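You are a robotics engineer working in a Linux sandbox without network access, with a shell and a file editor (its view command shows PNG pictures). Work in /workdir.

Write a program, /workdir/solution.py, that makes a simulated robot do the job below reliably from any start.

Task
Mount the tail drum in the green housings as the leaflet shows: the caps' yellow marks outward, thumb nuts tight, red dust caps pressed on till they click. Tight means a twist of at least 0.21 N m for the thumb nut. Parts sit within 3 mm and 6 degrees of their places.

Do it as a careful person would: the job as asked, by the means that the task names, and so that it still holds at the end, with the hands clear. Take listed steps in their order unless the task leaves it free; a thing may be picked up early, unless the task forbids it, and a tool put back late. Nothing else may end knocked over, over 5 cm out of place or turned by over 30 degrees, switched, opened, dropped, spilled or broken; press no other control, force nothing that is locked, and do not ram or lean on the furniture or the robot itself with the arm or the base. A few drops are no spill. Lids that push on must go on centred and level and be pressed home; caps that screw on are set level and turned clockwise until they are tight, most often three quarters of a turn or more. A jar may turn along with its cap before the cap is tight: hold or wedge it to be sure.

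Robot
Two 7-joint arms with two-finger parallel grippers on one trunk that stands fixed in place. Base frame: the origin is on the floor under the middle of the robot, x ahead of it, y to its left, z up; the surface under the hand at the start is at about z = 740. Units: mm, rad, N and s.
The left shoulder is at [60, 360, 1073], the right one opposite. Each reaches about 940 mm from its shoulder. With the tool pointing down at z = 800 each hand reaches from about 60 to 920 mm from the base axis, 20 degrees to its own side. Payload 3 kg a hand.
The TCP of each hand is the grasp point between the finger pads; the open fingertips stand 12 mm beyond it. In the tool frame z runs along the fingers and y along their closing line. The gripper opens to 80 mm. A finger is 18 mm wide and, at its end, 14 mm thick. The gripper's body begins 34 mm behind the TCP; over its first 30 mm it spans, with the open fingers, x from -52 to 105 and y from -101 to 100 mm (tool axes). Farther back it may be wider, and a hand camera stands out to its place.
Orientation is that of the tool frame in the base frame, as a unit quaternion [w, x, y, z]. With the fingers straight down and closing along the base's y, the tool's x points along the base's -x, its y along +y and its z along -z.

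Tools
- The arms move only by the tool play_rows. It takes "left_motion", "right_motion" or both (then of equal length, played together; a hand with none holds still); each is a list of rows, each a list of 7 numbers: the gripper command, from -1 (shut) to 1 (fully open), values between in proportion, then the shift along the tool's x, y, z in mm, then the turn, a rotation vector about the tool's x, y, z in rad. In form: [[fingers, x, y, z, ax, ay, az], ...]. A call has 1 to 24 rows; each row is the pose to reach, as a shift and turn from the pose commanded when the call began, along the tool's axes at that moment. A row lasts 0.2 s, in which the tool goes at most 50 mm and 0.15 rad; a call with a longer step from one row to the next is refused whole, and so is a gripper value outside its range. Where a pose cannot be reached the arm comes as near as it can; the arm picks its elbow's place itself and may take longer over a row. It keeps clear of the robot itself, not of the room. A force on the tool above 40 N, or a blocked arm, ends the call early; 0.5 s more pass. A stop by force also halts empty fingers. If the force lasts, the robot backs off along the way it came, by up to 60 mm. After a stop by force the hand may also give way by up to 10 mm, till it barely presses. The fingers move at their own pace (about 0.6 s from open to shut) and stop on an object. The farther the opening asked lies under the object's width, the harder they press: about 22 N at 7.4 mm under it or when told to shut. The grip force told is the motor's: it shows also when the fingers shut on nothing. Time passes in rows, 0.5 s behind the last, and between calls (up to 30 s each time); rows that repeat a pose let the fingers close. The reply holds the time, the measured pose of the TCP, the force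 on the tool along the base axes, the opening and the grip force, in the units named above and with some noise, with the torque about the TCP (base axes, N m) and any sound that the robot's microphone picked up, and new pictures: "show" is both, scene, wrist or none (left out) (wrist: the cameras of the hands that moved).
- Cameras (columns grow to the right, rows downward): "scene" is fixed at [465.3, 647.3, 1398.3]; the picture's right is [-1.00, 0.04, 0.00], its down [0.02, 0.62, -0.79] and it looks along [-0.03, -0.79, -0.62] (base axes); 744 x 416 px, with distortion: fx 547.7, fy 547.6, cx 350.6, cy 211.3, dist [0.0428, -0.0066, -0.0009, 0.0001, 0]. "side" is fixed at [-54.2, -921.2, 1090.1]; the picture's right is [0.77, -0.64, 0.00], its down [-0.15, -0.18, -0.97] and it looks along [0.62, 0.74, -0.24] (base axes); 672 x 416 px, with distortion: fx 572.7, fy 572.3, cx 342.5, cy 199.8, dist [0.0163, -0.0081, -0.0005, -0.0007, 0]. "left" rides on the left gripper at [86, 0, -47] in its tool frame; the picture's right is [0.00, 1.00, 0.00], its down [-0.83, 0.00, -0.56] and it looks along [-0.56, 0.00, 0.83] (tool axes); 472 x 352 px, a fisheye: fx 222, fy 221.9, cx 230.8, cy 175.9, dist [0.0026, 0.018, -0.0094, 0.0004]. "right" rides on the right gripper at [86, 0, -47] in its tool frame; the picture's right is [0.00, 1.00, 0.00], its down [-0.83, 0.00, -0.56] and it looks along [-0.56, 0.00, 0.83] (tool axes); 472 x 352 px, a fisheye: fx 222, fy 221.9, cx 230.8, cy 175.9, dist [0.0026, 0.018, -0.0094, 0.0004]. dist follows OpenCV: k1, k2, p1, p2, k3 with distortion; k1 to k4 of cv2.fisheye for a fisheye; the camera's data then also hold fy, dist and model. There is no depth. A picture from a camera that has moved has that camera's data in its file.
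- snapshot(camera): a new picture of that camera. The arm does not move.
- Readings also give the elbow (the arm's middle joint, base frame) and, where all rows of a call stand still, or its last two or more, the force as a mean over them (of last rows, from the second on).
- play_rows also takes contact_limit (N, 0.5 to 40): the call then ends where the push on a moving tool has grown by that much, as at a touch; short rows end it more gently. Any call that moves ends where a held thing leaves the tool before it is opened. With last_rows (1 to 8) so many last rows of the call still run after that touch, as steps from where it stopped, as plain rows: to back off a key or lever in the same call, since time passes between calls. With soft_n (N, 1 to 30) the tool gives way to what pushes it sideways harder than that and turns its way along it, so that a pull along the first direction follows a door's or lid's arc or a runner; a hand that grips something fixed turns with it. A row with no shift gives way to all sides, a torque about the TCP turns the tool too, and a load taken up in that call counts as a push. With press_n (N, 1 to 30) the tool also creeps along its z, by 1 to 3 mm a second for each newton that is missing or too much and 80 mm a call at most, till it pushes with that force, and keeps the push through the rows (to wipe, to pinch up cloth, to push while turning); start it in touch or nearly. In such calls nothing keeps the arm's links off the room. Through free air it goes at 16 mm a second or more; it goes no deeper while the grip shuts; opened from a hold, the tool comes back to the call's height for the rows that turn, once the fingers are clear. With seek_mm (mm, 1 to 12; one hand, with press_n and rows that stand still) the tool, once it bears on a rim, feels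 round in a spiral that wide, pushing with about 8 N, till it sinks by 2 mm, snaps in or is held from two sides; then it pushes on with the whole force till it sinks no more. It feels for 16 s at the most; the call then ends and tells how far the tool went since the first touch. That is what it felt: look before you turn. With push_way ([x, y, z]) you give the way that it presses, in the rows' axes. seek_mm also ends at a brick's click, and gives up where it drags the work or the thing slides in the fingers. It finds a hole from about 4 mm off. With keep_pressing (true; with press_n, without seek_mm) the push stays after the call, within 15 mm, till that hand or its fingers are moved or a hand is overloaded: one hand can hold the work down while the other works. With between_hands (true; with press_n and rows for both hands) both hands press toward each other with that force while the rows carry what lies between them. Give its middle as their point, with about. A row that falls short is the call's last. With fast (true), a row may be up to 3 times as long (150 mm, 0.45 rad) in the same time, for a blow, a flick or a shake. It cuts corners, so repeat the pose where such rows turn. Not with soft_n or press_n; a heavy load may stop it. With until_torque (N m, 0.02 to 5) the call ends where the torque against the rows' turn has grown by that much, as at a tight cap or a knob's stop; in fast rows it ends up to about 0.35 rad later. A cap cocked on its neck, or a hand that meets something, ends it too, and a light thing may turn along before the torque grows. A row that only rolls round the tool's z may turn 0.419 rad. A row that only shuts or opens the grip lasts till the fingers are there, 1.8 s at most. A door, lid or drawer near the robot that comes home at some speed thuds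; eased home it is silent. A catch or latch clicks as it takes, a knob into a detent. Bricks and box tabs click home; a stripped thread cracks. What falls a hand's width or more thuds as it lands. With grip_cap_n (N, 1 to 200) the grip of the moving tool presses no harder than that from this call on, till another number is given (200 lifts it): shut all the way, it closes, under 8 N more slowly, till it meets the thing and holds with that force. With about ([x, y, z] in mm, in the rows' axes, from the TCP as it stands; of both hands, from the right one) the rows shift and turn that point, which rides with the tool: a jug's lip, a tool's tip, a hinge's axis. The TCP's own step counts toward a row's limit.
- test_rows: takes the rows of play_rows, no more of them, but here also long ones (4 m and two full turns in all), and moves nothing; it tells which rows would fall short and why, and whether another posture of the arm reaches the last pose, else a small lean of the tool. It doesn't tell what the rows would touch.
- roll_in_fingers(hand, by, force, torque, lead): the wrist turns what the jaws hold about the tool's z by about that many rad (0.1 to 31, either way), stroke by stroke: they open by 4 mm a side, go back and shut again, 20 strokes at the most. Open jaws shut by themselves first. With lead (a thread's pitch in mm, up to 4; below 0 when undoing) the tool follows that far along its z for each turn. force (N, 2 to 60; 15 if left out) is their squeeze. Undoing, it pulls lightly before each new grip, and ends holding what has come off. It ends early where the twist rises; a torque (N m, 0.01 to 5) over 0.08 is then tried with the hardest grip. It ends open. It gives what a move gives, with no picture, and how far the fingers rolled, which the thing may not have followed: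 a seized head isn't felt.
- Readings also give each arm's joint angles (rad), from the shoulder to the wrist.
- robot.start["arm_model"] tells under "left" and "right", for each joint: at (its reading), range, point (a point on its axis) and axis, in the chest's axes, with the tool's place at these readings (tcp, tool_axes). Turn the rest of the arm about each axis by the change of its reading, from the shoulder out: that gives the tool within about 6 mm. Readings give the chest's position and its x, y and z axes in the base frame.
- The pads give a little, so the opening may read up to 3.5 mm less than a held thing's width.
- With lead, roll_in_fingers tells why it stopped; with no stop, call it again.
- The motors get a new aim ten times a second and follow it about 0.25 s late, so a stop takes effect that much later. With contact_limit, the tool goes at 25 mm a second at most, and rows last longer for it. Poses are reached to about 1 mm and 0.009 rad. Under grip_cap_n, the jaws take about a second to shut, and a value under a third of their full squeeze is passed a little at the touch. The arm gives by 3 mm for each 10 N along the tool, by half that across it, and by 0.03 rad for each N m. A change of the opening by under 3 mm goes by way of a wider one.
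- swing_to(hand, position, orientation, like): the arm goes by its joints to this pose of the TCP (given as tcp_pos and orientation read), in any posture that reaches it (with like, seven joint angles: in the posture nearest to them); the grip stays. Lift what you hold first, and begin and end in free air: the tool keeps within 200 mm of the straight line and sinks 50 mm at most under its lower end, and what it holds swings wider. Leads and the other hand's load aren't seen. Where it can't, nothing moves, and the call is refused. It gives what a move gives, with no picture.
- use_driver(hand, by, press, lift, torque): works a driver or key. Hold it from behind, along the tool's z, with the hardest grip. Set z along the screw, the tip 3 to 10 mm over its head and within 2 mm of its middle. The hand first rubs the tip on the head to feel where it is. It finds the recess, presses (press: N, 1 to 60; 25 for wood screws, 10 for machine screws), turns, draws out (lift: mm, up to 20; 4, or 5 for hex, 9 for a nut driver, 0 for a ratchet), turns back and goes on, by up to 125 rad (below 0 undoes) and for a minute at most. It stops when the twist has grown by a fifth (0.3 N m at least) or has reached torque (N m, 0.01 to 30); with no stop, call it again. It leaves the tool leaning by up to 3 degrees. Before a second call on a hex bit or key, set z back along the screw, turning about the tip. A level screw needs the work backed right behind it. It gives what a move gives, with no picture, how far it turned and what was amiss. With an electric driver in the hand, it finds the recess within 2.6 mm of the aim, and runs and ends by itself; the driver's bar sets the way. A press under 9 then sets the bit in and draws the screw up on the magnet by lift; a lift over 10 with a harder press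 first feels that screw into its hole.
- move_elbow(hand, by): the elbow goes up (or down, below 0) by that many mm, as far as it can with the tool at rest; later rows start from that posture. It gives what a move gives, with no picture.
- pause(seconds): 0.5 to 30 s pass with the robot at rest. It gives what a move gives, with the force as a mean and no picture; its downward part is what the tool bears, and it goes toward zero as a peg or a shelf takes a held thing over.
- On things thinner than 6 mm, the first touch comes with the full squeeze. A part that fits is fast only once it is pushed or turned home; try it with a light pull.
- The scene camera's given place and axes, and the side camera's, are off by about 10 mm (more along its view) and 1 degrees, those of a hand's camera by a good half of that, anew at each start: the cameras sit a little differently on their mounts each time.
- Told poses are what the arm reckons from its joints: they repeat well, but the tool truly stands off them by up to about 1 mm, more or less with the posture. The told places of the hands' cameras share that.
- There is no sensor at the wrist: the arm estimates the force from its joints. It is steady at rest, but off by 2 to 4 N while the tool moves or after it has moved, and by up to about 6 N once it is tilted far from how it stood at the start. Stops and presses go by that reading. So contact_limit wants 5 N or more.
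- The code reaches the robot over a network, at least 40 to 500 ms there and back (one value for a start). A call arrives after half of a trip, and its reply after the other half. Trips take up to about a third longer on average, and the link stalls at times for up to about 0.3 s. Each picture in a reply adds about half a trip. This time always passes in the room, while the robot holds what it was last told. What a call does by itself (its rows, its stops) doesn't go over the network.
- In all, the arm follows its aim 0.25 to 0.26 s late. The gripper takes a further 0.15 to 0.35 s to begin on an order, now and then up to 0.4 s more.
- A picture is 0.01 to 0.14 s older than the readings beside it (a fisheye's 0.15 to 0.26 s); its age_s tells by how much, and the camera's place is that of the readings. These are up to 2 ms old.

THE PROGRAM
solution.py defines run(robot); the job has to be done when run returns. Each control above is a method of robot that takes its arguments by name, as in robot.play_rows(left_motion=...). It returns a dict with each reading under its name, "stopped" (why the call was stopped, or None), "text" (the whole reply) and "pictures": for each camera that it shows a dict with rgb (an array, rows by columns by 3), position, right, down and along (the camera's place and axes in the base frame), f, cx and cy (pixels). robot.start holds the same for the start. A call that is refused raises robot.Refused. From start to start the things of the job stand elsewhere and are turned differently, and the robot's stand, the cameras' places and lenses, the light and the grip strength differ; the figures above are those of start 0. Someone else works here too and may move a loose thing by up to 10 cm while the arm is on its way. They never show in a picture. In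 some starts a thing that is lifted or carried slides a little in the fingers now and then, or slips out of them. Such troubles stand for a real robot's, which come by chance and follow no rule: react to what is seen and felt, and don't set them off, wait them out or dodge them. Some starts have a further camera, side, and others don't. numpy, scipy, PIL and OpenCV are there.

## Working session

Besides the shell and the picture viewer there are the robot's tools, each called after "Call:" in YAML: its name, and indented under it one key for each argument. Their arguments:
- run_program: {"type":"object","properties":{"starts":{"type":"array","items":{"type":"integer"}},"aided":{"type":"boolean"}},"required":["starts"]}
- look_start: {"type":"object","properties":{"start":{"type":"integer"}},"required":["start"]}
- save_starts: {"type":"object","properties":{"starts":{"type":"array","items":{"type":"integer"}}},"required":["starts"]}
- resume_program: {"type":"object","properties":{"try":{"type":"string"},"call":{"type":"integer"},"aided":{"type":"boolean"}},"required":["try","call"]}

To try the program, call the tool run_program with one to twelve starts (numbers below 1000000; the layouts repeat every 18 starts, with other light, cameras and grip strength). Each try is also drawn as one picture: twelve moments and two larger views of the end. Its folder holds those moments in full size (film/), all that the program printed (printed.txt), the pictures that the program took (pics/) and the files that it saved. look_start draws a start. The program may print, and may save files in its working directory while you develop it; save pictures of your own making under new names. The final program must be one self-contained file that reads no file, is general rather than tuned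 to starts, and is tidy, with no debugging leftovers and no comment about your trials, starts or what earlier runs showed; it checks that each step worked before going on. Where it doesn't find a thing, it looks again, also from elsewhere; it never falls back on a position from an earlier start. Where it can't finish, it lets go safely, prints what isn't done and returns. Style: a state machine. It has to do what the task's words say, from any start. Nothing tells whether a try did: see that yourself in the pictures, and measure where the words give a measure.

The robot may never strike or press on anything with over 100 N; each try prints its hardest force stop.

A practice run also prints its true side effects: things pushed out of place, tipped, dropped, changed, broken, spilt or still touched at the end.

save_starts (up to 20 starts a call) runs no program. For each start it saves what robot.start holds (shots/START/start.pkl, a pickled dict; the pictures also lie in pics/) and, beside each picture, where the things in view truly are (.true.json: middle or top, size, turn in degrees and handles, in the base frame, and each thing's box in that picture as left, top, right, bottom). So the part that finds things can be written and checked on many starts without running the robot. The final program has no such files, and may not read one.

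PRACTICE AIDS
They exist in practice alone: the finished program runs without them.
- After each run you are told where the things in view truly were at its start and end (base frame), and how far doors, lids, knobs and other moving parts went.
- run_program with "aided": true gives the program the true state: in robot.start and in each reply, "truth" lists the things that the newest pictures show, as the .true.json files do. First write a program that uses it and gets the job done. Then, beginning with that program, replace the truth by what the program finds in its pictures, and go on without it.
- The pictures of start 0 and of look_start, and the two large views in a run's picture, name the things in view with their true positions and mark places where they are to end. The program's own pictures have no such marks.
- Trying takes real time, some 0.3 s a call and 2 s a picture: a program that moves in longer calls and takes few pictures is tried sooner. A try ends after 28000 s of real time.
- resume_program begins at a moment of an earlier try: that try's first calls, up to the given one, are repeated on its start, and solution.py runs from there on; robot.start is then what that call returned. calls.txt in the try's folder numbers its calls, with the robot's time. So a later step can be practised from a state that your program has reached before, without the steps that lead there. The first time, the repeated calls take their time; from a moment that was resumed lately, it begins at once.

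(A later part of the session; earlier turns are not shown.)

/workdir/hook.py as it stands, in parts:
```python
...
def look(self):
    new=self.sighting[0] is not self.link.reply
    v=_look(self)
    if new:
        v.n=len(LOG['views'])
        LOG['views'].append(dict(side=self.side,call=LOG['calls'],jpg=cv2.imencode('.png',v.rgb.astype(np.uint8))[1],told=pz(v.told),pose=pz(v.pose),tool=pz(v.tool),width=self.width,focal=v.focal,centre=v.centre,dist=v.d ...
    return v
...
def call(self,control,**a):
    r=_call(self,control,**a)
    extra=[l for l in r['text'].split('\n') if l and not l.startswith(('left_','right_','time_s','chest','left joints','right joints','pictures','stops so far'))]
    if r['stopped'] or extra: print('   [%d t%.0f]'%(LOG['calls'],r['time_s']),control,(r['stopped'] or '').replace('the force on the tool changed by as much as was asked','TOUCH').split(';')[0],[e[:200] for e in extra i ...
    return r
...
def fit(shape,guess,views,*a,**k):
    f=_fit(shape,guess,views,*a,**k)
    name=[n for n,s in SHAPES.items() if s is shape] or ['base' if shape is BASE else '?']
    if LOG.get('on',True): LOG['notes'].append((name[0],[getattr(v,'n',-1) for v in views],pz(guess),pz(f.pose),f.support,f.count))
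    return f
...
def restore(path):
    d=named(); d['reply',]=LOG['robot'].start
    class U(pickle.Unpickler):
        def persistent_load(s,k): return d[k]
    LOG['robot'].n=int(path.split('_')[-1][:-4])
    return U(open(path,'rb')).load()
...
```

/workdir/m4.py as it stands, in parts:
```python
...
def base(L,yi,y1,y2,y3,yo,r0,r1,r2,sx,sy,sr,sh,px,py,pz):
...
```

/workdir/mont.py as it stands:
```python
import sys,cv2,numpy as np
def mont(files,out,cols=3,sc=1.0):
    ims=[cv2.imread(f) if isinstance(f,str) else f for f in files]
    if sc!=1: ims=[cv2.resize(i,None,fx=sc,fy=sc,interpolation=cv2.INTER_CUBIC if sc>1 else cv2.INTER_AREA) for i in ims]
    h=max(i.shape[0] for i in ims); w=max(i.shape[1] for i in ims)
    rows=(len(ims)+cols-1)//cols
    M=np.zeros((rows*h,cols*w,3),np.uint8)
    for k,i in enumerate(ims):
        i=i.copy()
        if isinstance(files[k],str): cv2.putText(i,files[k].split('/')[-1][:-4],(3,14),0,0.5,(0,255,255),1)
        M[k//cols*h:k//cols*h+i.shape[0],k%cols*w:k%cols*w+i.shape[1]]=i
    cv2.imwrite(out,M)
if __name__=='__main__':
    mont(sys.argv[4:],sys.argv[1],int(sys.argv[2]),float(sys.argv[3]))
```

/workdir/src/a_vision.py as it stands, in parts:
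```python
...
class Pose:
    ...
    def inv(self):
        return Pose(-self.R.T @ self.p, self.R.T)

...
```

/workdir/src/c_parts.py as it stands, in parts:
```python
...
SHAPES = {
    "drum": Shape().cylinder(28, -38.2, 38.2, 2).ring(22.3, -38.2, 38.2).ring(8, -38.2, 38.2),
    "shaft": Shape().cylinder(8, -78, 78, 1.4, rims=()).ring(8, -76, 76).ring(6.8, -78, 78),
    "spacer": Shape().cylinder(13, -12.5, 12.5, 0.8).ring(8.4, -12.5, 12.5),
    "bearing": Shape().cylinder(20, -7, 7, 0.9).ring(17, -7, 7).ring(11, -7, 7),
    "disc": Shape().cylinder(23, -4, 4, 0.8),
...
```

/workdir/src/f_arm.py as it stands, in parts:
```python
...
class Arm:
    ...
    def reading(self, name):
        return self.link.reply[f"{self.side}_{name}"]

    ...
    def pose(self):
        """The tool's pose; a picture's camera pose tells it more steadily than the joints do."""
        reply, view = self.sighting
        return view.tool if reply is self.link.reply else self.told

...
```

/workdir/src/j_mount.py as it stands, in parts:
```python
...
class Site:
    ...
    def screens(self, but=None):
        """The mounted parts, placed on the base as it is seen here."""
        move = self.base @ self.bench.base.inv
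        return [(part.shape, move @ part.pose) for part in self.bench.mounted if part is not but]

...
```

```bash
cd /workdir; cat src/j_mount.py hook.py exp3.py build.py sh.py dv.py; cat runs/012_start0/printed.txt | tail -80
```

```text
# ---------------------------------------------------------------- work on the base

ALONG_AXIS = Pose.along((0, 0, 0), EY).R
NUT_PITCH, NUT_TORQUE = 1.25, 0.25


def seat_of(kind, side, stud=0):
    """A part's place in the base's axes; side is 1 for the left housing, stud is 1 for the far stud."""
    if kind == "cap":
        return Pose([0, side * HOUSING_Y, 0], turn((side < 0) * np.pi * EZ))
    if kind == "nut":
        return Pose([stud * STUD_X, side * HOUSING_Y, FLANGE + 7.5])
    if kind == "dust cap":
        return Pose([0, side * HOUSING_Y, NIPPLE_TOP - 3])
    return Pose([0, side * {"drum": 0, "shaft": 0, "spacer": 51, "bearing": 71, "disc": GROOVE_Y}[kind], 0], ALONG_AXIS)


class Site:
    """One arm's work at one seat on the base, guided by the base as that arm's camera sees it."""

    def __init__(self, hands, arm, seat, yaws):
        self.hands, self.bench, self.arm, self.seat = hands, hands.bench, arm, seat
        self.base, self.views, self.held = hands.bench.base, [], arm.held and arm.held.pose
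        tools = [Pose(self.target.p, self.base.R @ down(yaw)) for yaw in yaws]
        self.R = min(tools, key=lambda tool: abs(arm.spare_yaw(tool))).R
        hands.make_way(arm, self.target.p)

    @property
    def target(self):
        return self.base @ self.seat

    def screens(self, but=None):
        """The mounted parts, placed on the base as it is seen here."""
        move = self.base @ self.bench.base.inv
        return [(part.shape, move @ part.pose) for part in self.bench.mounted if part is not but]

    def tool(self, height):
        """The tool's pose that has the held part, or else the TCP, this far over the seat."""
        target = self.target.shifted(height * EZ)
        if not self.arm.held:
            return Pose(target.p, self.R)
        if self.arm.held.kind == "cap":
            return target @ self.held.inv
        axis = self.R @ self.held.axis
        R = turn_between(axis * np.sign(axis @ target.axis), target.axis) @ self.R
        return Pose(target.p - R @ self.held.p, R)

    def look_at(self, height, carried=lambda view: []):
        """Goes to this height over the seat, and renews the base's pose and the held part's."""
        arm, goal = self.arm, self.tool(height)
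        near = norm((arm.pose.p - goal.p)[:2]) < 20 and norm(rotvec_of(arm.pose.R @ goal.R.T)) < 0.2
        view = arm.move(goal, step=20, look=True) if near else arm.travel(goal, look=True, step=35)
        if arm.held:
            self.held = arm.check_hold(view, carried(view))
        view.screens += carried(view)
        self.views = self.views[-1:] + [view]
        seen = fit(BASE, self.base, self.views, [2.5, 2.5, 1.5, 0.3, 0.3, 0.6], screens=self.screens())
        self.hands.link.seen(self, seen)
        if seen.support < 0.25:
            raise Trouble("the base is not seen where it was")
        self.base = seen.pose
        return view

    def line_up(self, height):
        """Settles exactly over the seat at this height."""
        for _ in range(3):
            goal = self.tool(height)
            if norm((self.arm.pose.p - goal.p)[:2]) < 0.3:
                break
            self.arm.move(goal, step=10)

    def height(self):
        """How far the held part is over its seat."""
        return ((self.arm.pose @ self.held).p - self.target.p)[2]

    def find(self, kind, seat, spread):
        """Fits a part near a seat in the latest view; gives its pose in the base's axes and the support."""
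        others = [(shape, pose) for shape, pose in self.screens() if norm(pose.p - (self.base @ seat).p) > 1 or shape is not SHAPES[kind]]
        seen = fit(SHAPES[kind], self.base @ seat, self.views[-1:], spread, self.base.R, others + [(BASE, self.base)])
        return self.base.inv @ seen.pose, seen.support

    def leave(self):
        self.arm.move(self.arm.pose.shifted(60 * EZ), step=15)

    def done(self, kind, seat=None):
        self.bench.mounted.append(Part(kind, self.bench.base @ (seat or self.seat)))


def seat_drum(hands, stack):
    """Lowers the drum with its bearings into the housings."""
    arm = stack.holder
    stack.feeder.travel(stack.feeder.home, arm.pose.p[2] - 10)
    between_lips = (stack.rings["bearing", NEAR] + stack.rings["bearing", FAR]) / 2
    site = Site(hands, arm, seat_of("drum", 0).shifted(arm.sign * between_lips * EY), [-arm.sign * np.pi / 2])
    arm.travel(site.tool(150), arm.pose.p[2], step=30)
    for height in (80, 28):
        site.look_at(height, lambda view: stack.pieces(stack.drum_pose(view), "drum"))
    site.line_up(25)
    arm.feel(site.tool(-3), 10)
    print("   seat height", site.height())
    if site.height() > 2.5:
        site.leave()
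        raise Trouble("the bearings did not go into the housings")
    arm.let_go()
    site.leave()
    for kind, side in (("drum", 0), ("shaft", 0), *itertools.product(RINGS, (-1, 1))):
        site.done(kind, seat_of(kind, side))


def push_bearing(hands, arm, side):
    """Pushes a bearing, and the shaft's end with it, in against the housing's lip."""
    seat = seat_of("bearing", side)
    site = Site(hands, arm, Pose([0, side * (78 + 9), 7.5]), [-side * np.pi / 2, side * np.pi / 2][:1 + (arm.sign != side)])
    arm.set_opening(0)
    site.look_at(55)
    out = side * site.find("bearing", seat.shifted(side * 2.5 * EY), [0.3, 3, 0.3, 0.3, 0.3, 0.3])[0].p[1] - 71
    outward = side * site.base.R[:, 1]
    arm.move(site.tool(30).shifted((out + 5) * outward), step=15)
    arm.feel(site.tool(0).shifted((out + 5) * outward))
    arm.feel(site.tool(0).shifted(-2 * outward), 12)
    print("   out", out, "pushed to", site.base.inv(arm.pose.p))
    arm.move(arm.pose.shifted(5 * outward))
    site.look_at(55)
    print("   bearing", site.find("bearing", seat, [0.3, 3, 0.3, 0.3, 0.3, 0.3]))


def mount_disc(hands, arm, side):
    site = Site(hands, arm, seat_of("disc", side), [0, np.pi])
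    for height in (85, 48):
        site.look_at(height)
    site.line_up(46)
    arm.feel(site.tool(2))
    print("   disc height", site.height())
    arm.let_go(2.5)
    site.leave()
    site.look_at(70)
    pose, support = site.find("disc", site.seat, [1, 1, 3, 2, 0.01, 2])
    print("   disc", pose.p, pose.axis, support)
    site.done("disc")


def mount_cap(hands, arm, side):
    site = Site(hands, arm, seat_of("cap", side), [0, np.pi])
    for height in (85, STUD_TOP + 7):
        site.look_at(height)
    site.line_up(STUD_TOP + 4)
    arm.feel(site.tool(-3), 10)
    print("   cap height", site.height(), arm.reading("ft_force"))
    arm.let_go(3)
    site.leave()
    site.look_at(90)
    pose, support = site.find("cap", site.seat, [1, 1, 2, 2, 2, 2])
    print("   cap", pose.p, pose.axis, support)
    site.done("cap")


def mount_nut(hands, arm, side, stud):
    site = Site(hands, arm, seat_of("nut", side, stud), np.arange(4) * np.pi / 2)
    for height in (65, 23):
        site.look_at(height)
    site.line_up(19)
    arm.feel(site.tool(-2))
    print("   nut height", site.height(), arm.reading("ft_force"))
    return site
# ---- development hooks
import pickle, time, traceback
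np.set_printoptions(precision=2,suppress=True,linewidth=170)
LOG={'views':[],'notes':[],'calls':0}
def pz(p): return (p.p.copy(),p.R.copy())
_look=Arm.look
def look(self):
    new=self.sighting[0] is not self.link.reply
    v=_look(self)
    if new:
        v.n=len(LOG['views'])
        LOG['views'].append(dict(side=self.side,call=LOG['calls'],jpg=cv2.imencode('.png',v.rgb.astype(np.uint8))[1],told=pz(v.told),pose=pz(v.pose),tool=pz(v.tool),width=self.width,focal=v.focal,centre=v.centre,dist=v.dist))
    return v
Arm.look=look
_call=Link.call
def call(self,control,**a):
    r=_call(self,control,**a)
    extra=[l for l in r['text'].split('\n') if l and not l.startswith(('left_','right_','time_s','chest','left joints','right joints','pictures','stops so far'))]
    if r['stopped'] or extra: print('   [%d t%.0f]'%(LOG['calls'],r['time_s']),control,(r['stopped'] or '').replace('the force on the tool changed by as much as was asked','TOUCH').split(';')[0],[e[:200] for e in extra if not r['stopped'] or r['stopped'] not in e])
    return r
Link.call=call
_fit=fit
def fit(shape,guess,views,*a,**k):
    f=_fit(shape,guess,views,*a,**k)
    name=[n for n,s in SHAPES.items() if s is shape] or ['base' if shape is BASE else '?']
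    if LOG.get('on',True): LOG['notes'].append((name[0],[getattr(v,'n',-1) for v in views],pz(guess),pz(f.pose),f.support,f.count))
    return f
def save(): pickle.dump(LOG,open('log.pkl','wb'))
_ch=Arm.check_hold
def check_hold(self,view,screens=()):
    k=self.held.pose; LOG['on']=False; h=_ch(self,view,screens); LOG['on']=True
    r=fit(self.held.shape,view.tool@h,[View.bare(view)],[2.5,1,2.5,.3,3,.5],view.tool.R,screens,reaches=(2,1.5)); f=view.tool.inv@r.pose
    if self.held.kind!='drum' or k is not self.held.pose: print('   hold v%d'%view.n,self.held.kind,'SLID' if k is not self.held.pose else '',k.p,'firm',h.p-k.p,'free',f.p-k.p,'ax',(h.axis*np.sign(h.axis@k.axis)-k.axis)/DEG,'%.2f'%r.support)
    return h
Arm.check_hold=check_hold
import copy
def bare(v): w=copy.copy(v); w.screens=v.screens[:1]; return w
View.bare=staticmethod(bare)
_pick=Hands.pick
def pick(self,g):
    p=g.part.pose; ok=_pick(self,g); print('pick',g.arm.side,g.part.kind,'cost %.1f'%g.cost,ok,g.part.pose.p,'moved',g.part.pose.p-p.p,'merit %.2f'%g.part.merit,'w',g.arm.width,g.arm.held and g.arm.held.pose.p,'t%.0f'%self.link.reply['time_s']); return ok
Hands.pick=pick
import io,os
class Counting:
    def __init__(s,r): s.r=r; s.n=0
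    def __getattr__(s,k):
        v=getattr(s.r,k)
        if k in('start','Refused'): return v
        def f(**a):
            s.n+=1; LOG['calls']=s.n; return v(**a)
        return f
def named():
    d={('g',k):v for k,v in globals().items() if isinstance(v,(type,Shape)) and getattr(v,'__module__','')==Pose.__module__}
    d.update({('s',k):v for k,v in SHAPES.items()}); d.update({('t',k):v for k,v in TRAYS.items()}); d['robot',]=LOG['robot']; return d
View.__getstate__=lambda s:{k:(v.astype(np.uint8) if k=='rgb' else v) for k,v in s.__dict__.items() if k not in('opponent','tints','clear','bare_wood')}
def _ss(s,d): s.__dict__.update(d); s.rgb=s.rgb.astype(np.float32)
View.__setstate__=_ss
def checkpoint(name,obj):
    ids={id(v):k for k,v in named().items()}
    class P(pickle.Pickler):
        def persistent_id(s,o): return ids.get(id(o)) or (('reply',) if isinstance(o,dict) and 'time_s' in o else None)
    P(open('ck_%d.pkl'%LOG['robot'].n,'wb')).dump(obj); print('CHECKPOINT',name,LOG['robot'].n)
def restore(path):
    d=named(); d['reply',]=LOG['robot'].start
    class U(pickle.Unpickler):
        def persistent_load(s,k): return d[k]
    LOG['robot'].n=int(path.split('_')[-1][:-4])
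    return U(open(path,'rb')).load()
_run=globals().get('run')
def run(robot):
    LOG['robot']=Counting(robot)
    try: globals().get('main',_run)(LOG['robot'])
    except Exception: traceback.print_exc(file=__import__('sys').stdout)
    LOG.pop('robot'); save(); print(' '*3000)
def aimed(self,S,drum,seen,axis): print('   aim mismatch',S.mismatch,'rot',rotvec_of(axis.R@drum.R.T)/DEG,'%.2f'%seen.support,'shaft-drum',axis.p-seen.pose.p)
Link.aimed=aimed
def fed(self,S,g): print('   fed err',S.feeder.pose.p-g.p,rotvec_of(S.feeder.pose.R@g.R.T)/DEG)
Link.fed=fed
def strip(self,out,c,p): print('   strip',[(float(o),round(float(x),2)) for o,x in zip(out[1:-2][p],c[p])][:2],'floor %.3f'%c[:max(1,p.argmax()-4)].max())
Link.strip=strip
def seen(self,site,f): print('   base v%d'%site.views[-1].n,f.pose.p-site.bench.base.p,rotvec_of(f.pose.R@site.bench.base.R.T)/DEG,'%.2f'%f.support,f.count)
Link.seen=seen
def main(robot):
    H=Hands(robot); t=time.time()
    H.locate_base(); print('base',H.bench.base.p)
    H.calibrate(); print([a.camera_error.p for a in H.arms],time.time()-t)
    views=H.survey(H.arms); LOG['on']=False
    H.bench.base=find_base(views).pose; H.bench.take_stock(views,COUNTS); LOG['on']=True
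    print('base',H.bench.base.p,time.time()-t); print(' '.join('%s(%d,%d) %.2f'%(p.kind,*p.pose.p[:2],p.merit) for p in H.bench.loose))
    L,R=H.arms
    for p in list(H.bench.loose):
        if p.kind in RINGS+('shaft',): H.bring_near(p,R)
    S=Stack(H,L)
    H.take('drum',[L]); S.present()
    H.take('shaft',[R]); S.insert_shaft(); S.centre_shaft(); print('shaft',S.shaft)
    for kind in RINGS:
        for end in (FAR,NEAR):
            H.take(kind,[R])
            for _ in range(3):
                try:
                    while abs(S.shaft)>2.5: S.centre_shaft()
                    S.thread(end); break
                except Trouble as e: print('TROUBLE',e)
            print(kind,end,S.rings[kind,end],time.time()-t); checkpoint('ring',(H,S))
    checkpoint('stack',(H,S))
    seat_drum(H,S); checkpoint('seated',H)
    for a in H.arms: push_bearing(H,a,a.sign)
    checkpoint('pushed',H)
    for a in H.arms: H.take('disc',[a]); mount_disc(H,a,a.sign)
    checkpoint('discs',H)
    for a in H.arms: H.take('cap',[a]); mount_cap(H,a,a.sign)
    checkpoint('caps',H)
    H.take('nut',[R]); site=mount_nut(H,R,-1,-1)
    checkpoint('nut',(H,site))
    R.look()
import glob,sys
# build.py [extra dev files...]  -> solution.py ; 'final' leaves the dev hooks out
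args=sys.argv[1:]
upto='z'
if args and len(args[0])==1: upto=args.pop(0)
s=''.join(open(f).read() for f in sorted(glob.glob('/workdir/src/*.py')) if f.split('/')[-1][0]<=upto)
for a in args: s+='\n\n'+open(a).read()
open('/workdir/solution.py','w').write(s); compile(s,'solution.py','exec'); print(len(s.splitlines()),'lines')
from dv import *; load(globals()); exec(open('/workdir/dv2.py').read())
a=sys.argv
if len(a)==2:
    L,V=loadrun(a[1]); print(' '.join('%d%s%d:%s'%(v.n,v.side[0],v.call,'+'.join(sorted({n[0][:4] for n in L['notes'] if v.n in n[1]}))) for v in V))
else: show(a[1],eval(a[2]),int(a[3]) if len(a)>3 else 3,int(a[4]) if len(a)>4 else 460,float(a[5]) if len(a)>5 else None)
# dev helpers
import pickle,sys,time,glob
def load(g,upto='z'):
    for f in sorted(glob.glob('/workdir/src/*.py')):
        if f.split('/')[-1][0]<=upto: exec(compile(open(f).read(),f,'exec'),g)
    g['np'].set_printoptions(precision=2,suppress=True,linewidth=170)
CHECKPOINT ring 85
pick right bearing cost 0.3 True [ 319.96 -118.15  759.88] moved [ 0.56  1.71 -0.04] merit 0.45 w 39.2 [-0.89  0.    0.07] t235
   hold v53 bearing  [-0.89  0.    0.07] firm [ 0.4   0.26 -0.14] free [ 0.63  0.27 -0.26] ax [0.   0.01 0.33] 0.57
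   hold v54 bearing  [-0.89  0.    0.07] firm [ 0.34  0.31 -0.15] free [ 0.6   0.33 -0.27] ax [0.   0.01 0.32] 0.55
   aim mismatch [1.13 1.74 1.16] rot [ 0.   -0.07 -0.02] 0.75 shaft-drum [-0.15 -0.01 -0.46]
   strip [(75.26937194208591, 0.21), (77.26937194208591, 0.64)] floor 0.031
   fed err [ 0.24 -1.13  0.14] [-0.16  0.13  0.04]
   strip [(75.26937194208591, 0.2), (77.26937194208591, 0.6)] floor 0.028
bearing 1 74.47271042042462 268.3225064277649
CHECKPOINT ring 106
pick right bearing cost 0.4 True [ 497.87 -474.22  759.74] moved [-1.16  1.46 -0.12] merit 0.58 w 39.2 [ 1.09  0.   -0.9 ] t279
   hold v60 bearing  [ 1.09  0.   -0.9 ] firm [-0.17  0.16  0.12] free [-0.43  0.19  0.27] ax [0.   0.   0.05] 0.60
   hold v61 bearing  [ 1.09  0.   -0.9 ] firm [-0.15  0.14  0.16] free [-0.39  0.17  0.27] ax [0.  0.  0.1] 0.56
   aim mismatch [1.06 2.21 1.57] rot [-0.   -0.01 -0.04] 0.75 shaft-drum [ 0.    0.14 -0.66]
   strip [(75.26937194208591, 0.34), (78.51937194208591, 0.24)] floor 0.029
   fed err [-0.51 -0.88  0.15] [ 0.16 -0.03 -0.25]
bearing -1 -73.04316597178035 318.82405257225037
CHECKPOINT ring 125
CHECKPOINT stack 125
   base v63 [0.05 0.79 0.15] [-0.1   0.03 -0.12] 0.83 319
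   base v64 [0.3  0.87 0.66] [-0.13  0.12 -0.1 ] 0.76 800
   seat height -0.7740269572574334
CHECKPOINT seated 136
   base v65 [-0.19  0.03  0.98] [-0.02  0.04 -0.16] 0.60 751
   out 3.1828945931605404 pushed to [ 0.31 87.06  8.29]
   base v66 [-0.16  0.06  0.91] [-0.05  0.04 -0.15] 0.60 1502
   bearing (<<run_path>.Pose object at 0x7fabc4349250>, 0.6959328746093754)
   base v67 [ 0.69  0.88 -0.02] [ 0.04 -0.14  0.18] 0.74 723
   out 5.787315181579345 pushed to [  0.31 -88.08   7.65]
   base v68 [ 0.66  0.89 -0.09] [ 0.03 -0.14  0.2 ] 0.70 1471
   bearing (<<run_path>.Pose object at 0x7fabc434a030>, 0.6703372620473823)
CHECKPOINT pushed 149
pick left disc cost 0.6 True [395.31 107.97 779.55] moved [0.56 1.   0.01] merit 0.68 w 7.2 [ 1.1  -0.   25.75] t368
   hold v71 disc  [ 1.1  -0.   25.75] firm [-0.18  0.09 -0.18] free [ 0.81  0.01 -1.44] ax [ 0.   -0.   -0.01] 0.55
   base v71 [-0.12  0.78  0.37] [-0.02 -0.03 -0.1 ] 0.75 969
   hold v72 disc  [ 1.1  -0.   25.75] firm [-0.15 -0.12  0.16] free [-0.61 -0.38  0.63] ax [-0.01 -0.   -0.  ] 0.63
   base v72 [-0.09  1.07  0.33] [-0.11 -0.03 -0.19] 0.73 1725
   [158 t375] play_rows stopped in row 3 (left hand): TOUCH []
   disc height 42.862156075523444
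   base v73 [-0.16  1.14  0.18] [-0.13 -0.03 -0.21] 0.73 1592
   disc [-0.2  83.79 -3.2 ] [-0.01  1.    0.  ] 0.4200114253548565
pick right disc cost 0.0 True [ 384.6  -444.44  779.61] moved [-0.61  0.38  0.03] merit 0.66 w 7.2 [ 0.18 -0.   26.72] t394
   hold v76 disc  [ 0.18 -0.   26.72] firm [-0.27 -0.33 -0.21] free [ 0.89 -0.25 -1.78] ax [ 0.   -0.   -0.02] 0.62
   base v76 [ 0.94  0.12 -0.13] [-0.05 -0.08  0.25] 0.80 944
   hold v77 disc  [ 0.18 -0.   26.72] firm [ 0.06 -0.36  0.34] free [-0.69 -0.47  0.79] ax [ 0.01 -0.    0.01] 0.62
   base v77 [ 1.15  0.22 -0.19] [-0.1  -0.1   0.29] 0.78 1719
   [173 t406] play_rows stopped in row 9 (right hand): TOUCH []
   disc height 5.669286658467513
   base v78 [ 1.28  0.37 -0.23] [-0.13 -0.09  0.3 ] 0.76 1602
   disc [ -0.94 -83.17   0.09] [-0.01  1.    0.03] 0.7324525315451849
CHECKPOINT discs 176
pick left cap cost 0.7 True [601.93 172.42 739.72] moved [ 0.43  0.96 -0.31] merit 0.65 w 32.0 [ 0.06 -0.   27.9 ] t425
   hold v81 cap  [ 0.06 -0.   27.9 ] firm [-0.02  0.19 -0.01] free [ 0.02  0.16 -0.04] ax [0.   0.01 0.  ] 0.66
   base v81 [-0.19  0.86  0.42] [-0.01 -0.03 -0.1 ] 0.76 698
   hold v82 cap  [ 0.06 -0.   27.9 ] firm [-0.03  0.14 -0.03] free [-0.02  0.06 -0.07] ax [0.   0.01 0.  ] 0.64
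   base v82 [-0.17  0.81  0.32] [ 0.   -0.03 -0.15] 0.74 1152
   cap height -0.7525354587897937 [-1.5, -0.4, 1.2]
   base v83 [-0.24  0.8   0.19] [-0.06 -0.04 -0.19] 0.63 1345
   cap [-0.05 75.79 -0.81] [0.   0.01 1.  ] 0.6930425612194446
pick right cap cost 1.1 False [ 704.86 -443.4   740.11] moved [ 2.35 -0.6   0.1 ] merit 0.25 w 41.4 None t457
pick right cap cost 0.2 False [ 700.62 -441.85  739.59] moved [-4.23  1.55 -0.52] merit 0.67 w 41.4 None t467
pick right cap cost 0.1 True [ 700.56 -441.44  739.21] moved [-0.07  0.41 -0.38] merit 0.66 w 32.0 [-0.04  0.   27.34] t480
   hold v92 cap  [-0.04  0.   27.34] firm [ 0.39  0.28 -0.09] free [ 0.44  0.28 -0.13] ax [ 0.42  0.02 -0.  ] 0.69
   base v92 [ 0.62 -0.07 -0.01] [-0.   -0.07  0.21] 0.70 530
   hold v93 cap  [-0.04  0.   27.34] firm [ 0.35  0.31 -0.09] free [ 0.39  0.29 -0.1 ] ax [0.52 0.02 0.  ] 0.72
   base v93 [ 0.38 -0.04 -0.12] [-0.01 -0.09  0.21] 0.69 893
   [206 t490] play_rows stopped in row 10 (right hand): TOUCH []
   cap height -0.6660896821465485 [-0.4, 1.5, -1.5]
   base v94 [0.65 0.45 0.86] [ 0.08 -0.1   0.17] 0.57 1117
   cap [  1.43 -75.94  -1.58] [-0.    0.01  1.  ] 0.7543425228969003
CHECKPOINT caps 210
pick right nut cost 0.0 True [427.12  37.22 747.35] moved [ 1.6   0.75 -0.11] merit 0.75 w 27.4 [ 0.66  0.   11.92] t513
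   hold v97 nut  [ 0.66  0.   11.92] firm [-0.33  0.05 -0.12] free [-0.05  0.19 -0.32] ax [-0.47 -0.    0.  ] 0.65
   base v97 [1.46 1.43 0.32] [ 0.09 -0.17  0.19] 0.77 509
   hold v98 nut  [ 0.66  0.   11.92] firm [-0.36  0.12 -0.15] free [-0.11  0.23 -0.32] ax [-0.54  0.    0.  ] 0.66
   base v98 [1.08 1.38 0.3 ] [ 0.09 -0.22  0.1 ] 0.68 962
   [221 t524] play_rows stopped in row 3 (right hand): TOUCH []
   nut height 15.484330127590624 [1.2, 0.8, 0.7]
CHECKPOINT nut 221
                                                                                                                                                                                                                                                                                                                                                                                                                                                                                                                                                                                                                                                                                                                                                                                                                                                                                                                                                                                                                                                                                                                                                                                                                                                                                                                                                                                                                                                                                                                                                                                                                                                                                                                                                                                                                                                                                                                                                                                                  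                                                                                                                                                                                                                                                                                                                                                                                                                                                                                                                                                                                                                                                                                                                                                                                                                                                                                                                                                                                                                                                                                                                      
```

```bash
cd /workdir; tail -8 runs/012_start0/calls.txt; ls runs/012_start0; cat dv2.py; cat tg.py
```

```text
215 513.4 s play_rows
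216 517.2 s play_rows
217 519.4 s play_rows
218 520.7 s play_rows
219 521.7 s play_rows
220 522.7 s play_rows
221 524.1 s play_rows
222 524.4 s snapshot
calls.txt
ck_106.pkl
ck_125.pkl
ck_136.pkl
ck_149.pkl
ck_176.pkl
ck_210.pkl
ck_221.pkl
ck_64.pkl
ck_85.pkl
film
film.png
log.pkl
pics
printed.txt
solution.py
from mont import mont
def R_of(q): return Rotation.from_quat([q[1],q[2],q[3],q[0]]).as_matrix()
def overlay(view,items,zoom=None,size=420,gam=0.8):
    """items: (shape,pose); zoom: (centre3d, half mm)"""
    im=(255*(view.rgb/255)**gam).astype(np.uint8)[:,:,::-1]
    if zoom is not None:
        c=view.project(zoom[0]); h=zoom[1]*222/norm(np.array(zoom[0])-view.pose.p); s=size/(2*h); o=c-h; W=H=size
    else: s=size/352; o=np.zeros(2); W,H=int(472*s),size
    im=cv2.warpAffine(im,np.array([[s,0,-o[0]*s],[0,s,-o[1]*s]]),(W,H),flags=cv2.INTER_CUBIC)
    for k,(sh,po) in enumerate(items):
        P,_=shown_edges(sh,po,view)
        for q in (view.project(P)-o)*s: cv2.circle(im,(int(q[0]*8),int(q[1]*8)),7,[(255,255,0),(255,0,255),(0,255,0),(0,0,255)][k%4],-1,cv2.LINE_AA,3)
    return im
def views0():
    sys.path.insert(0,'/workdir')
    V,_=pickle.load(open('/workdir/v/views0.pkl','rb')); out=[]
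    for v in V:
        w=View(v.pic); w.pose=Pose(v.p,v.R); out.append(w)
    return out
def shapefit(make,p0,guess,views,spread,axes=np.eye(3),step=0.2,rounds=4):
    """fit shape parameters together with the pose (dev)"""
    p=np.array(p0,float); pose=guess
    for r in range(rounds):
        pose=fit(make(*p),pose if r else guess,views,spread,axes).pose
        sh=make(*p); J=[];O=[];T=[]
        from scipy.spatial import cKDTree
        for v in views:
            P,Tn=shown_edges(sh,pose,v)
            if len(P)<8: continue
            n,o,s=seek_edges(v,P,Tn,2.5); px=v.project(P); cols=[]
            for k in range(len(p)):
                q=p.copy(); q[k]+=0.02; P2,_=shown_edges(make(*q),pose,v)
                d,i=cKDTree(P2).query(P); cols.append(np.where(d<0.1,((v.project(P2[i])-px)*n).sum(1)/0.02,0))
            pull=np.stack([((v.project(P+0.1*e)-px)*n).sum(1) for e in np.eye(3)],1)*10
            J.append(np.hstack([np.array(cols).T,pull@axes,np.cross(P-pose.p,pull)@axes*DEG])); O.append(o); T.append(np.tanh(s/.06)**2)
        J=np.vstack(J);O=np.concatenate(O);T=np.concatenate(T); x=np.zeros(J.shape[1])
        pr=np.diag(np.concatenate([np.full(len(p),.3),10/np.array(spread,float)**2]))
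        for _ in range(5):
            w=T/(1+((O-J@x)/.8)**2)**2; x=np.linalg.solve(J.T*w@J+pr,J.T*w@O)
        p+=x[:len(p)]
    f=fit(make(*p),pose,views,spread,axes)
    return p,f
def loadrun(d):
    d=d if '/' in d else glob.glob('/workdir/runs/'+d)[-1]
    L=pickle.load(open(d+'/log.pkl','rb')); V=[]
    for n,l in enumerate(L['views']):
        v=View.__new__(View); v.rgb=cv2.imdecode(l['jpg'],1).astype(np.float32); v.n=n; v.side=l['side']; v.call=l['call']; v.width=l['width']
        v.told,v.pose,v.tool=Pose(*l['told']),Pose(*l['pose']),Pose(*l['tool']); v.focal,v.centre,v.dist=l['focal'],l['centre'],l['dist']
        v.screens=[(hand_shape(l['width']),v.tool)]; V.append(v)
    return L,V
def shape_of(n): return BASE if n=='base' else SHAPES.get(n)
def show(d,idx,cols=3,size=460,zoom=None):
    L,V=loadrun(d); ims=[]
    for i in idx:
        i%=len(V)
        N=[n for n in L['notes'] if i in n[1] and shape_of(n[0])]
        last={}
        for n in N: last[n[0],tuple((n[3][0]/15).round())]=n
        items=[(shape_of(n[0]),Pose(*n[3])) for n in last.values()]
        im=overlay(V[i],items,(items[-1][1].p,zoom) if zoom and items else None,size)
        cv2.putText(im,f'{i} {V[i].side[0]} c{V[i].call} '+' '.join('%s %.2f'%(n[0],n[4]) for n in last.values()),(3,14),0,0.45,(0,255,255),1); ims.append(im)
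    mont(ims,'/workdir/v/a.png',cols)
KIND={'tail drum':'drum','drum shaft':'shaft','brass spacer':'spacer','ball bearing':'bearing','end disc':'disc','housing cap':'cap','thumb nut':'nut','dust cap':'dust cap'}
def truth_pose(t):
    k=KIND[t['name']]; c=np.array(t['centre'],float)
    if k=='cap': return Pose(c-[0,0,23],turn(EZ*(t['yaw']-90)*DEG))
    if k in('nut','dust cap') or (k=='bearing' and c[2]<756): return Pose(c)
    return Pose.along(c,level(t['yaw']*DEG))
def dataset(i,tags=('high',)):
    d=glob.glob(f'/workdir/runs/00[56]_start{i}')[0]; cal=pickle.load(open('/workdir/v/cal.pkl','rb')); V=[]
    for l in pickle.load(open(d+'/log.pkl','rb')):
        if l['tag'] in tags:
            h=l['cam']; v=View(l['pic']); x=cal[d[9:],h]; v.pose=v.told@Pose(x[:3],turn(x[3:]/100)); v.side=h
            v.tool=Pose(l['last'][h+'_tcp_pos'],R_of(l['last'][h+'_orientation'])); v.screens=[(hand_shape(80),v.tool)]; V.append(v)
    return V,[(KIND[t['name']],truth_pose(t)) for t in pickle.load(open('/workdir/v/truth.pkl','rb'))[i]]
from dv import *; load(globals(),'g'); exec(open('dv2.py').read())
B=pickle.load(open('v/bases.pkl','rb'))
class FL: reply={'chest position':[0,0,1073],'chest axes':np.eye(3)}
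arms=[Arm(FL,s) for s in HANDS]
def why(b,g):
    P=g.tool(hand_points(g.opening)); best=min((sh.gap(po.inv(P)).min(),n) for n,(sh,po) in enumerate(b.things(g.part)))
    sh,po=b.things(g.part)[best[1]]; nm=([k for k in SHAPES if SHAPES[k] is sh]+['T'+k for k in TRAYS if TRAYS[k] is sh]+['base'])[0]
    hp=hand_points(g.opening)[sh.gap(po.inv(P)).argmin()]
    st=2*ramp(g.arm.stretch(g.tool),680,FULL_STRETCH); yw=(g.arm.spare_yaw(g.tool)/2)**2; cl=max(0,6-best[0])
    return '%.1f[%s u%.0f]'%(g.cost,'%s %.0f z%.0f'%(nm[:5],best[0],hp[2]) if cl else '',g.cost-cl-st-yw)
for i in range(18):
    V,T=dataset(i); b=Bench(Pose(*B[i])); b.views=V; b.loose=[Part(k,p) for k,p in T]; t=time.time()
    for p in b.loose: b.note_tray(p)
    out=[]
    for p in b.loose:
        A=arms[:1] if p.kind=='drum' else arms[1:] if p.kind in('shaft',) else arms
        g=b.grasps([p],A)
        if not g or g[0].cost>4:
            h=b.grasps([p],arms,False)
            out.append('%s(%d,%d) %s/%s'%(p.kind[:4],*p.pose.p[:2],why(b,g[0]) if g else '-','%.1f'%h[0].cost if h else 'NONE'))
    print(i,' '.join(out))
```

View /workdir/start0/pics/000_scene.png

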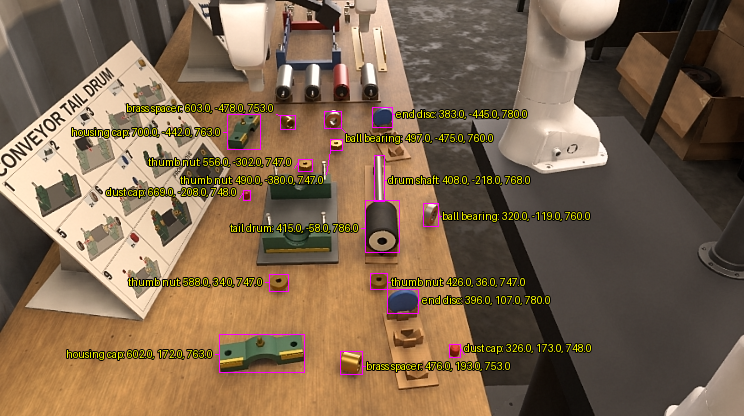

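```bash
cd /workdir; cat > exp4.py <<'EOF'
exec(open('/workdir/exp3.py').read().split('def main')[0])
def main(robot):
    H,site=restore('/workdir/runs/012_start0/ck_221.pkl')
    R=H.arms[1]
    print(R.pose.p,R.width,R.reading('joint angles'))
    for k in range(5):
        r=H.link.call('roll_in_fingers',hand='right',by=31 if k else 6.3,force=15,torque=0.25,lead=1.25)
        print(r['text']); print({k:v for k,v in r.items() if not k.startswith(('left_','right_','chest','text'))})
        v=R.look(); v.screens=v.screens[:1]
        f=fit(SHAPES['nut'],R.pose@site.held,[v],[1,1,5,1,1,.01],reaches=(6,5,4,3,2,1.5)); print('nut',site.base.inv(f.pose.p),f.support,'tool',site.base.inv(R.pose.p))
        if 'twist' in r['text'] or 'tight' in r['text']: break
EOF
python build.py hook.py exp4.py
```

```text
1699 lines
```

Call:
resume_program:
  try: "012_start0"
  call: 221
  aided: true

```text
start 0: the program ran to its end; ended at 798 s after 10 calls; force stops 0; side effects: none; picture: runs/013_start0/film.png
truly, at the start (base frame, mm): tail drum middle [415.0, -58.0, 786.0], turned -93.0 degrees; drum shaft middle [408.0, -218.0, 768.0], turned -93.0 degrees; brass spacer middle [476.0, 193.0, 753.0], turned -19.0 degrees; ball bearing middle [320.0, -119.0, 760.0], turned 147.0 degrees; end disc middle [396.0, 107.0, 780.0], turned -85.0 degrees; housing cap middle [602.0, 172.0, 763.0], turned 97.0 degrees; brass spacer middle [603.0, -478.0, 753.0], turned 124.0 degrees; ball bearing middle [497.0, -475.0, 760.0], turned -78.0 degrees; end disc middle [383.0, -445.0, 780.0], turned -77.0 degrees; housing cap middle [700.0, -442.0, 763.0], turned 166.0 degrees; dust cap middle [326.0, 173.0, 748.0], turned 107.0 degrees; thumb nut middle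 [426.0, 36.0, 747.0], turned -176.0 degrees; thumb nut middle [588.0, 34.0, 747.0], turned -27.0 degrees; dust cap middle [669.0, -208.0, 748.0], turned -77.0 degrees; thumb nut middle [556.0, -302.0, 747.0], turned -168.0 degrees; thumb nut middle [490.0, -380.0, 747.0], turned 74.0 degrees
truly, at the end (base frame, mm): tail drum middle [562.0, -120.0, 783.0], turned -91.0 degrees; drum shaft middle [562.0, -122.0, 783.0], turned 89.0 degrees; brass spacer middle [563.0, -67.0, 783.0], turned 88.0 degrees; ball bearing middle [560.0, -191.0, 784.0], turned -91.0 degrees; end disc middle [554.0, 19.0, 744.0], turned -165.0 degrees; housing cap middle [563.0, -44.0, 807.0], turned 88.0 degrees; brass spacer middle [560.0, -170.0, 783.0], turned -92.0 degrees; ball bearing middle [563.0, -45.0, 784.0], turned 89.0 degrees; end disc middle [560.0, -204.0, 783.0], turned -91.0 degrees; housing cap middle [560.0, -196.0, 807.0], turned -91.0 degrees; dust cap middle [326.0, 173.0, 748.0], turned 107.0 degrees; thumb nut middle [514.0, -195.0, 813.0], turned -40.0 degrees; thumb nut middle [588.0, 34.0, 747.0], turned -27.0 degrees; dust cap middle [669.0, -208.0, 748.0], turned -77.0 degrees; thumb nut middle [556.0, -302.0, 747.0], turned -168.0 degrees; thumb nut middle [490.0, -380.0, 747.0], turned 74.0 degrees
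```

```bash
cd /workdir; cat runs/013_start0/printed.txt | cut -c1-400 | grep -v '^ *$'| grep -v '^left_\|^chest' | head -120
```

```text
[ 515.92 -204.16  848.83] 27.4 [-0.129, 0.265, 0.424, 2.461, -0.234, 0.443, -1.072]
   [222 t551] roll_in_fingers  ['fingers rolled: 6.301', 'strokes: 3']
time_s: 550.7
right_tcp_pos: [514.6, -206.3, 838.2]
right_orientation: [-0.004, 0.713, 0.701, 0.006]
right_ft_force: [0.4, 0.6, 1.4]
right_mean force: [0.53, 0.38, 1.44]
right_torque: [-0.14, 0.13, -0.03]
right_gripper_width: 42.8
right_grip_force: 0.0
right_joint angles: [0.777, 0.269, -0.415, 2.464, 0.286, 0.438, 1.703]
right_elbow: [195.0, -274.0, 1357.9]
fingers rolled: 6.301
strokes: 3
{'stopped': None, 'time_s': 550.7, 'fingers rolled': 6.301, 'strokes': 3, 'truth': [{'name': 'tail drum', 'centre': [560.0, -130.0, 783.0], 'size': [76.0, 56.0, 56.0], 'yaw': -90.0, 'tilt': 14, 'foot_top_z': [749.0, 817.0]}, {'name': 'drum shaft', 'centre': [560.0, -132.0, 783.0], 'size': [156.0, 16.0, 16.0], 'yaw': 90.0, 'tilt': 152, 'foot_top_z': [773.0, 794.0]}, {'name': 'brass spacer', 'centre
nut [-45.81 -74.52  42.64] 0.2051238848128392 tool [-46.06 -75.84  54.73]
   [224 t617] roll_in_fingers  ['fingers rolled: 16.232', 'strokes: 6']
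time_s: 617.0
right_tcp_pos: [514.9, -206.5, 835.7]
right_orientation: [-0.007, 0.873, 0.487, 0.005]
right_ft_force: [-0.4, 1.7, -0.3]
right_mean force: [-0.47, 1.62, -0.19]
right_torque: [-0.21, -0.03, 0.1]
right_gripper_width: 41.8
right_grip_force: 0.1
right_joint angles: [1.086, 0.342, -0.698, 2.445, 0.524, 0.476, 2.07]
right_elbow: [184.1, -239.1, 1350.0]
fingers rolled: 16.232
strokes: 6
{'stopped': None, 'time_s': 617.0, 'fingers rolled': 16.232, 'strokes': 6, 'truth': [{'name': 'tail drum', 'centre': [560.0, -130.0, 783.0], 'size': [76.0, 56.0, 56.0], 'yaw': -90.0, 'tilt': 14, 'foot_top_z': [749.0, 817.0]}, {'name': 'drum shaft', 'centre': [560.0, -132.0, 783.0], 'size': [156.0, 16.0, 16.0], 'yaw': 90.0, 'tilt': 151, 'foot_top_z': [773.0, 794.0]}, {'name': 'brass spacer', 'centr
nut [-45.21 -76.63  41.76] 0.23860389945451163 tool [-45.31 -76.46  52.08]
   [226 t684] roll_in_fingers  ['fingers rolled: 15.708', 'strokes: 6']
time_s: 683.9
right_tcp_pos: [514.2, -206.2, 832.5]
right_orientation: [-0.009, 0.875, 0.485, 0.008]
right_ft_force: [1.2, 0.9, 0.5]
right_mean force: [1.11, 0.66, 0.56]
right_torque: [-0.09, 0.13, 0.11]
right_gripper_width: 41.8
right_grip_force: 0.0
right_joint angles: [1.047, 0.337, -0.658, 2.45, 0.524, 0.459, 2.072]
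right_elbow: [187.1, -240.9, 1350.2]
fingers rolled: 15.708
strokes: 6
{'stopped': None, 'time_s': 683.9, 'fingers rolled': 15.708, 'strokes': 6, 'truth': [{'name': 'tail drum', 'centre': [560.0, -129.0, 783.0], 'size': [76.0, 56.0, 56.0], 'yaw': -90.0, 'tilt': 14, 'foot_top_z': [749.0, 817.0]}, {'name': 'drum shaft', 'centre': [560.0, -132.0, 783.0], 'size': [156.0, 16.0, 16.0], 'yaw': 90.0, 'tilt': 152, 'foot_top_z': [773.0, 794.0]}, {'name': 'brass spacer', 'centr
nut [-46.57 -75.29  36.56] 0.1726519643288505 tool [-46.39 -76.11  49.13]
   [228 t751] roll_in_fingers  ['fingers rolled: 15.708', 'strokes: 6']
time_s: 751.1
right_tcp_pos: [513.5, -210.3, 831.9]
right_orientation: [-0.01, 0.876, 0.482, 0.009]
right_ft_force: [0.9, 1.1, 0.3]
right_mean force: [-0.39, 1.59, 0.32]
right_torque: [-0.05, 0.12, 0.03]
right_gripper_width: 42.1
right_grip_force: 0.1
right_joint angles: [0.993, 0.323, -0.614, 2.459, 0.492, 0.447, 2.091]
right_elbow: [190.0, -248.2, 1351.2]
fingers rolled: 15.708
strokes: 6
{'stopped': None, 'time_s': 751.1, 'fingers rolled': 15.708, 'strokes': 6, 'truth': [{'name': 'tail drum', 'centre': [560.0, -129.0, 783.0], 'size': [76.0, 56.0, 56.0], 'yaw': -90.0, 'tilt': 14, 'foot_top_z': [749.0, 817.0]}, {'name': 'drum shaft', 'centre': [560.0, -132.0, 783.0], 'size': [156.0, 16.0, 16.0], 'yaw': 90.0, 'tilt': 151, 'foot_top_z': [773.0, 794.0]}, {'name': 'brass spacer', 'centr
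nut [-47.94 -77.61  36.67] 0.2566942032545245 tool [-46.79 -79.99  48.48]
   [230 t797] roll_in_fingers the grip shut on nothing ['fingers rolled: 2.566', 'strokes: 3']
time_s: 797.1
right_tcp_pos: [512.4, -214.6, 834.8]
right_orientation: [0.003, 0.18, 0.984, 0.009]
right_ft_force: [0.5, 2.3, -0.5]
right_mean force: [0.5, 2.31, -0.46]
right_torque: [-0.17, 0.06, 0.13]
right_gripper_width: 0.0
right_grip_force: 17.2
right_joint angles: [0.564, 0.25, -0.23, 2.487, 0.176, 0.401, 0.538]
right_elbow: [202.0, -292.9, 1359.1]
fingers rolled: 2.566
strokes: 3
stopped: the grip shut on nothing
{'stopped': 'the grip shut on nothing', 'time_s': 797.1, 'fingers rolled': 2.566, 'strokes': 3, 'truth': [{'name': 'tail drum', 'centre': [562.0, -120.0, 783.0], 'size': [76.0, 56.0, 56.0], 'yaw': -91.0, 'tilt': 13, 'foot_top_z': [749.0, 817.0]}, {'name': 'drum shaft', 'centre': [562.0, -122.0, 783.0], 'size': [156.0, 16.0, 16.0], 'yaw': 89.0, 'tilt': 151, 'foot_top_z': [773.0, 794.0]}, {'name': '
nut [-48.31 -84.13  36.89] 0.22512425034324593 tool [-48.38 -84.82  51.  ]
```

```bash
cd /workdir; python - <<'EOF'
import re,ast
for l in open('runs/013_start0/printed.txt'):
    if l.startswith("{'stopped'"):
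        d=ast.literal_eval(l); print([ (t['name'],t['centre'],t['yaw'],t.get('tilt')) for t in d['truth'] if t['name'] in('thumb nut','housing cap')], [k for k in d])
EOF
cat runs/013_start0/calls.txt | tail -12; python sh.py 013_start0; ls runs/013_start0/film runs/013_start0/pics
```

```text
[('housing cap', [560.0, -54.0, 807.0], 90.0, 0), ('housing cap', [560.0, -206.0, 807.0], -90.0, 0), ('thumb nut', [514.0, -206.0, 820.0], -172.0, 0), ('thumb nut', [588.0, 34.0, 747.0], -27.0, 0), ('thumb nut', [556.0, -302.0, 747.0], -168.0, 0), ('thumb nut', [490.0, -380.0, 747.0], 74.0, 0)] ['stopped', 'time_s', 'fingers rolled', 'strokes', 'truth', 'pictures']
[('housing cap', [560.0, -54.0, 807.0], 90.0, 0), ('housing cap', [560.0, -206.0, 807.0], -90.0, 0), ('thumb nut', [514.0, -206.0, 817.0], -18.0, 0), ('thumb nut', [588.0, 34.0, 747.0], -27.0, 0), ('thumb nut', [556.0, -302.0, 747.0], -168.0, 0), ('thumb nut', [490.0, -380.0, 747.0], 74.0, 0)] ['stopped', 'time_s', 'fingers rolled', 'strokes', 'truth', 'pictures']
[('housing cap', [560.0, -54.0, 807.0], 90.0, 0), ('housing cap', [560.0, -206.0, 807.0], -90.0, 0), ('thumb nut', [514.0, -206.0, 814.0], 162.0, 0), ('thumb nut', [588.0, 34.0, 747.0], -27.0, 0), ('thumb nut', [556.0, -302.0, 747.0], -168.0, 0), ('thumb nut', [490.0, -380.0, 747.0], 74.0, 0)] ['stopped', 'time_s', 'fingers rolled', 'strokes', 'truth', 'pictures']
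[('housing cap', [560.0, -54.0, 807.0], 90.0, 0), ('housing cap', [560.0, -206.0, 807.0], -90.0, 0), ('thumb nut', [514.0, -206.0, 813.0], -40.0, 0), ('thumb nut', [588.0, 34.0, 747.0], -27.0, 0), ('thumb nut', [556.0, -302.0, 747.0], -168.0, 0), ('thumb nut', [490.0, -380.0, 747.0], 74.0, 0)] ['stopped', 'time_s', 'fingers rolled', 'strokes', 'truth', 'pictures']
[('housing cap', [563.0, -44.0, 807.0], 88.0, 0), ('housing cap', [560.0, -196.0, 807.0], -91.0, 0), ('thumb nut', [514.0, -195.0, 813.0], -40.0, 0), ('thumb nut', [588.0, 34.0, 747.0], -27.0, 0), ('thumb nut', [556.0, -302.0, 747.0], -168.0, 0), ('thumb nut', [490.0, -380.0, 747.0], 74.0, 0)] ['stopped', 'time_s', 'fingers rolled', 'strokes', 'truth', 'pictures']
220 522.7 s play_rows
221 524.1 s play_rows
222 550.7 s roll_in_fingers
223 551.1 s snapshot
224 617.0 s roll_in_fingers
225 617.4 s snapshot
226 683.9 s roll_in_fingers
227 684.2 s snapshot
228 751.1 s roll_in_fingers
229 751.5 s snapshot
230 797.1 s roll_in_fingers
231 797.4 s snapshot
0r223:nut 1r225:nut 2r227:nut 3r229:nut 4r231:nut
runs/013_start0/film:
00_0s.png
01_24s.png
02_59s.png
03_99s.png
04_127s.png
05_162s.png
06_209s.png
07_269s.png
08_335s.png
09_465s.png
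10_617s.png
11_798s.png

runs/013_start0/pics:
267_right.json
267_right.png
270_right.json
270_right.png
273_right.json
273_right.png
276_right.json
276_right.png
279_right.json
279_right.png
```

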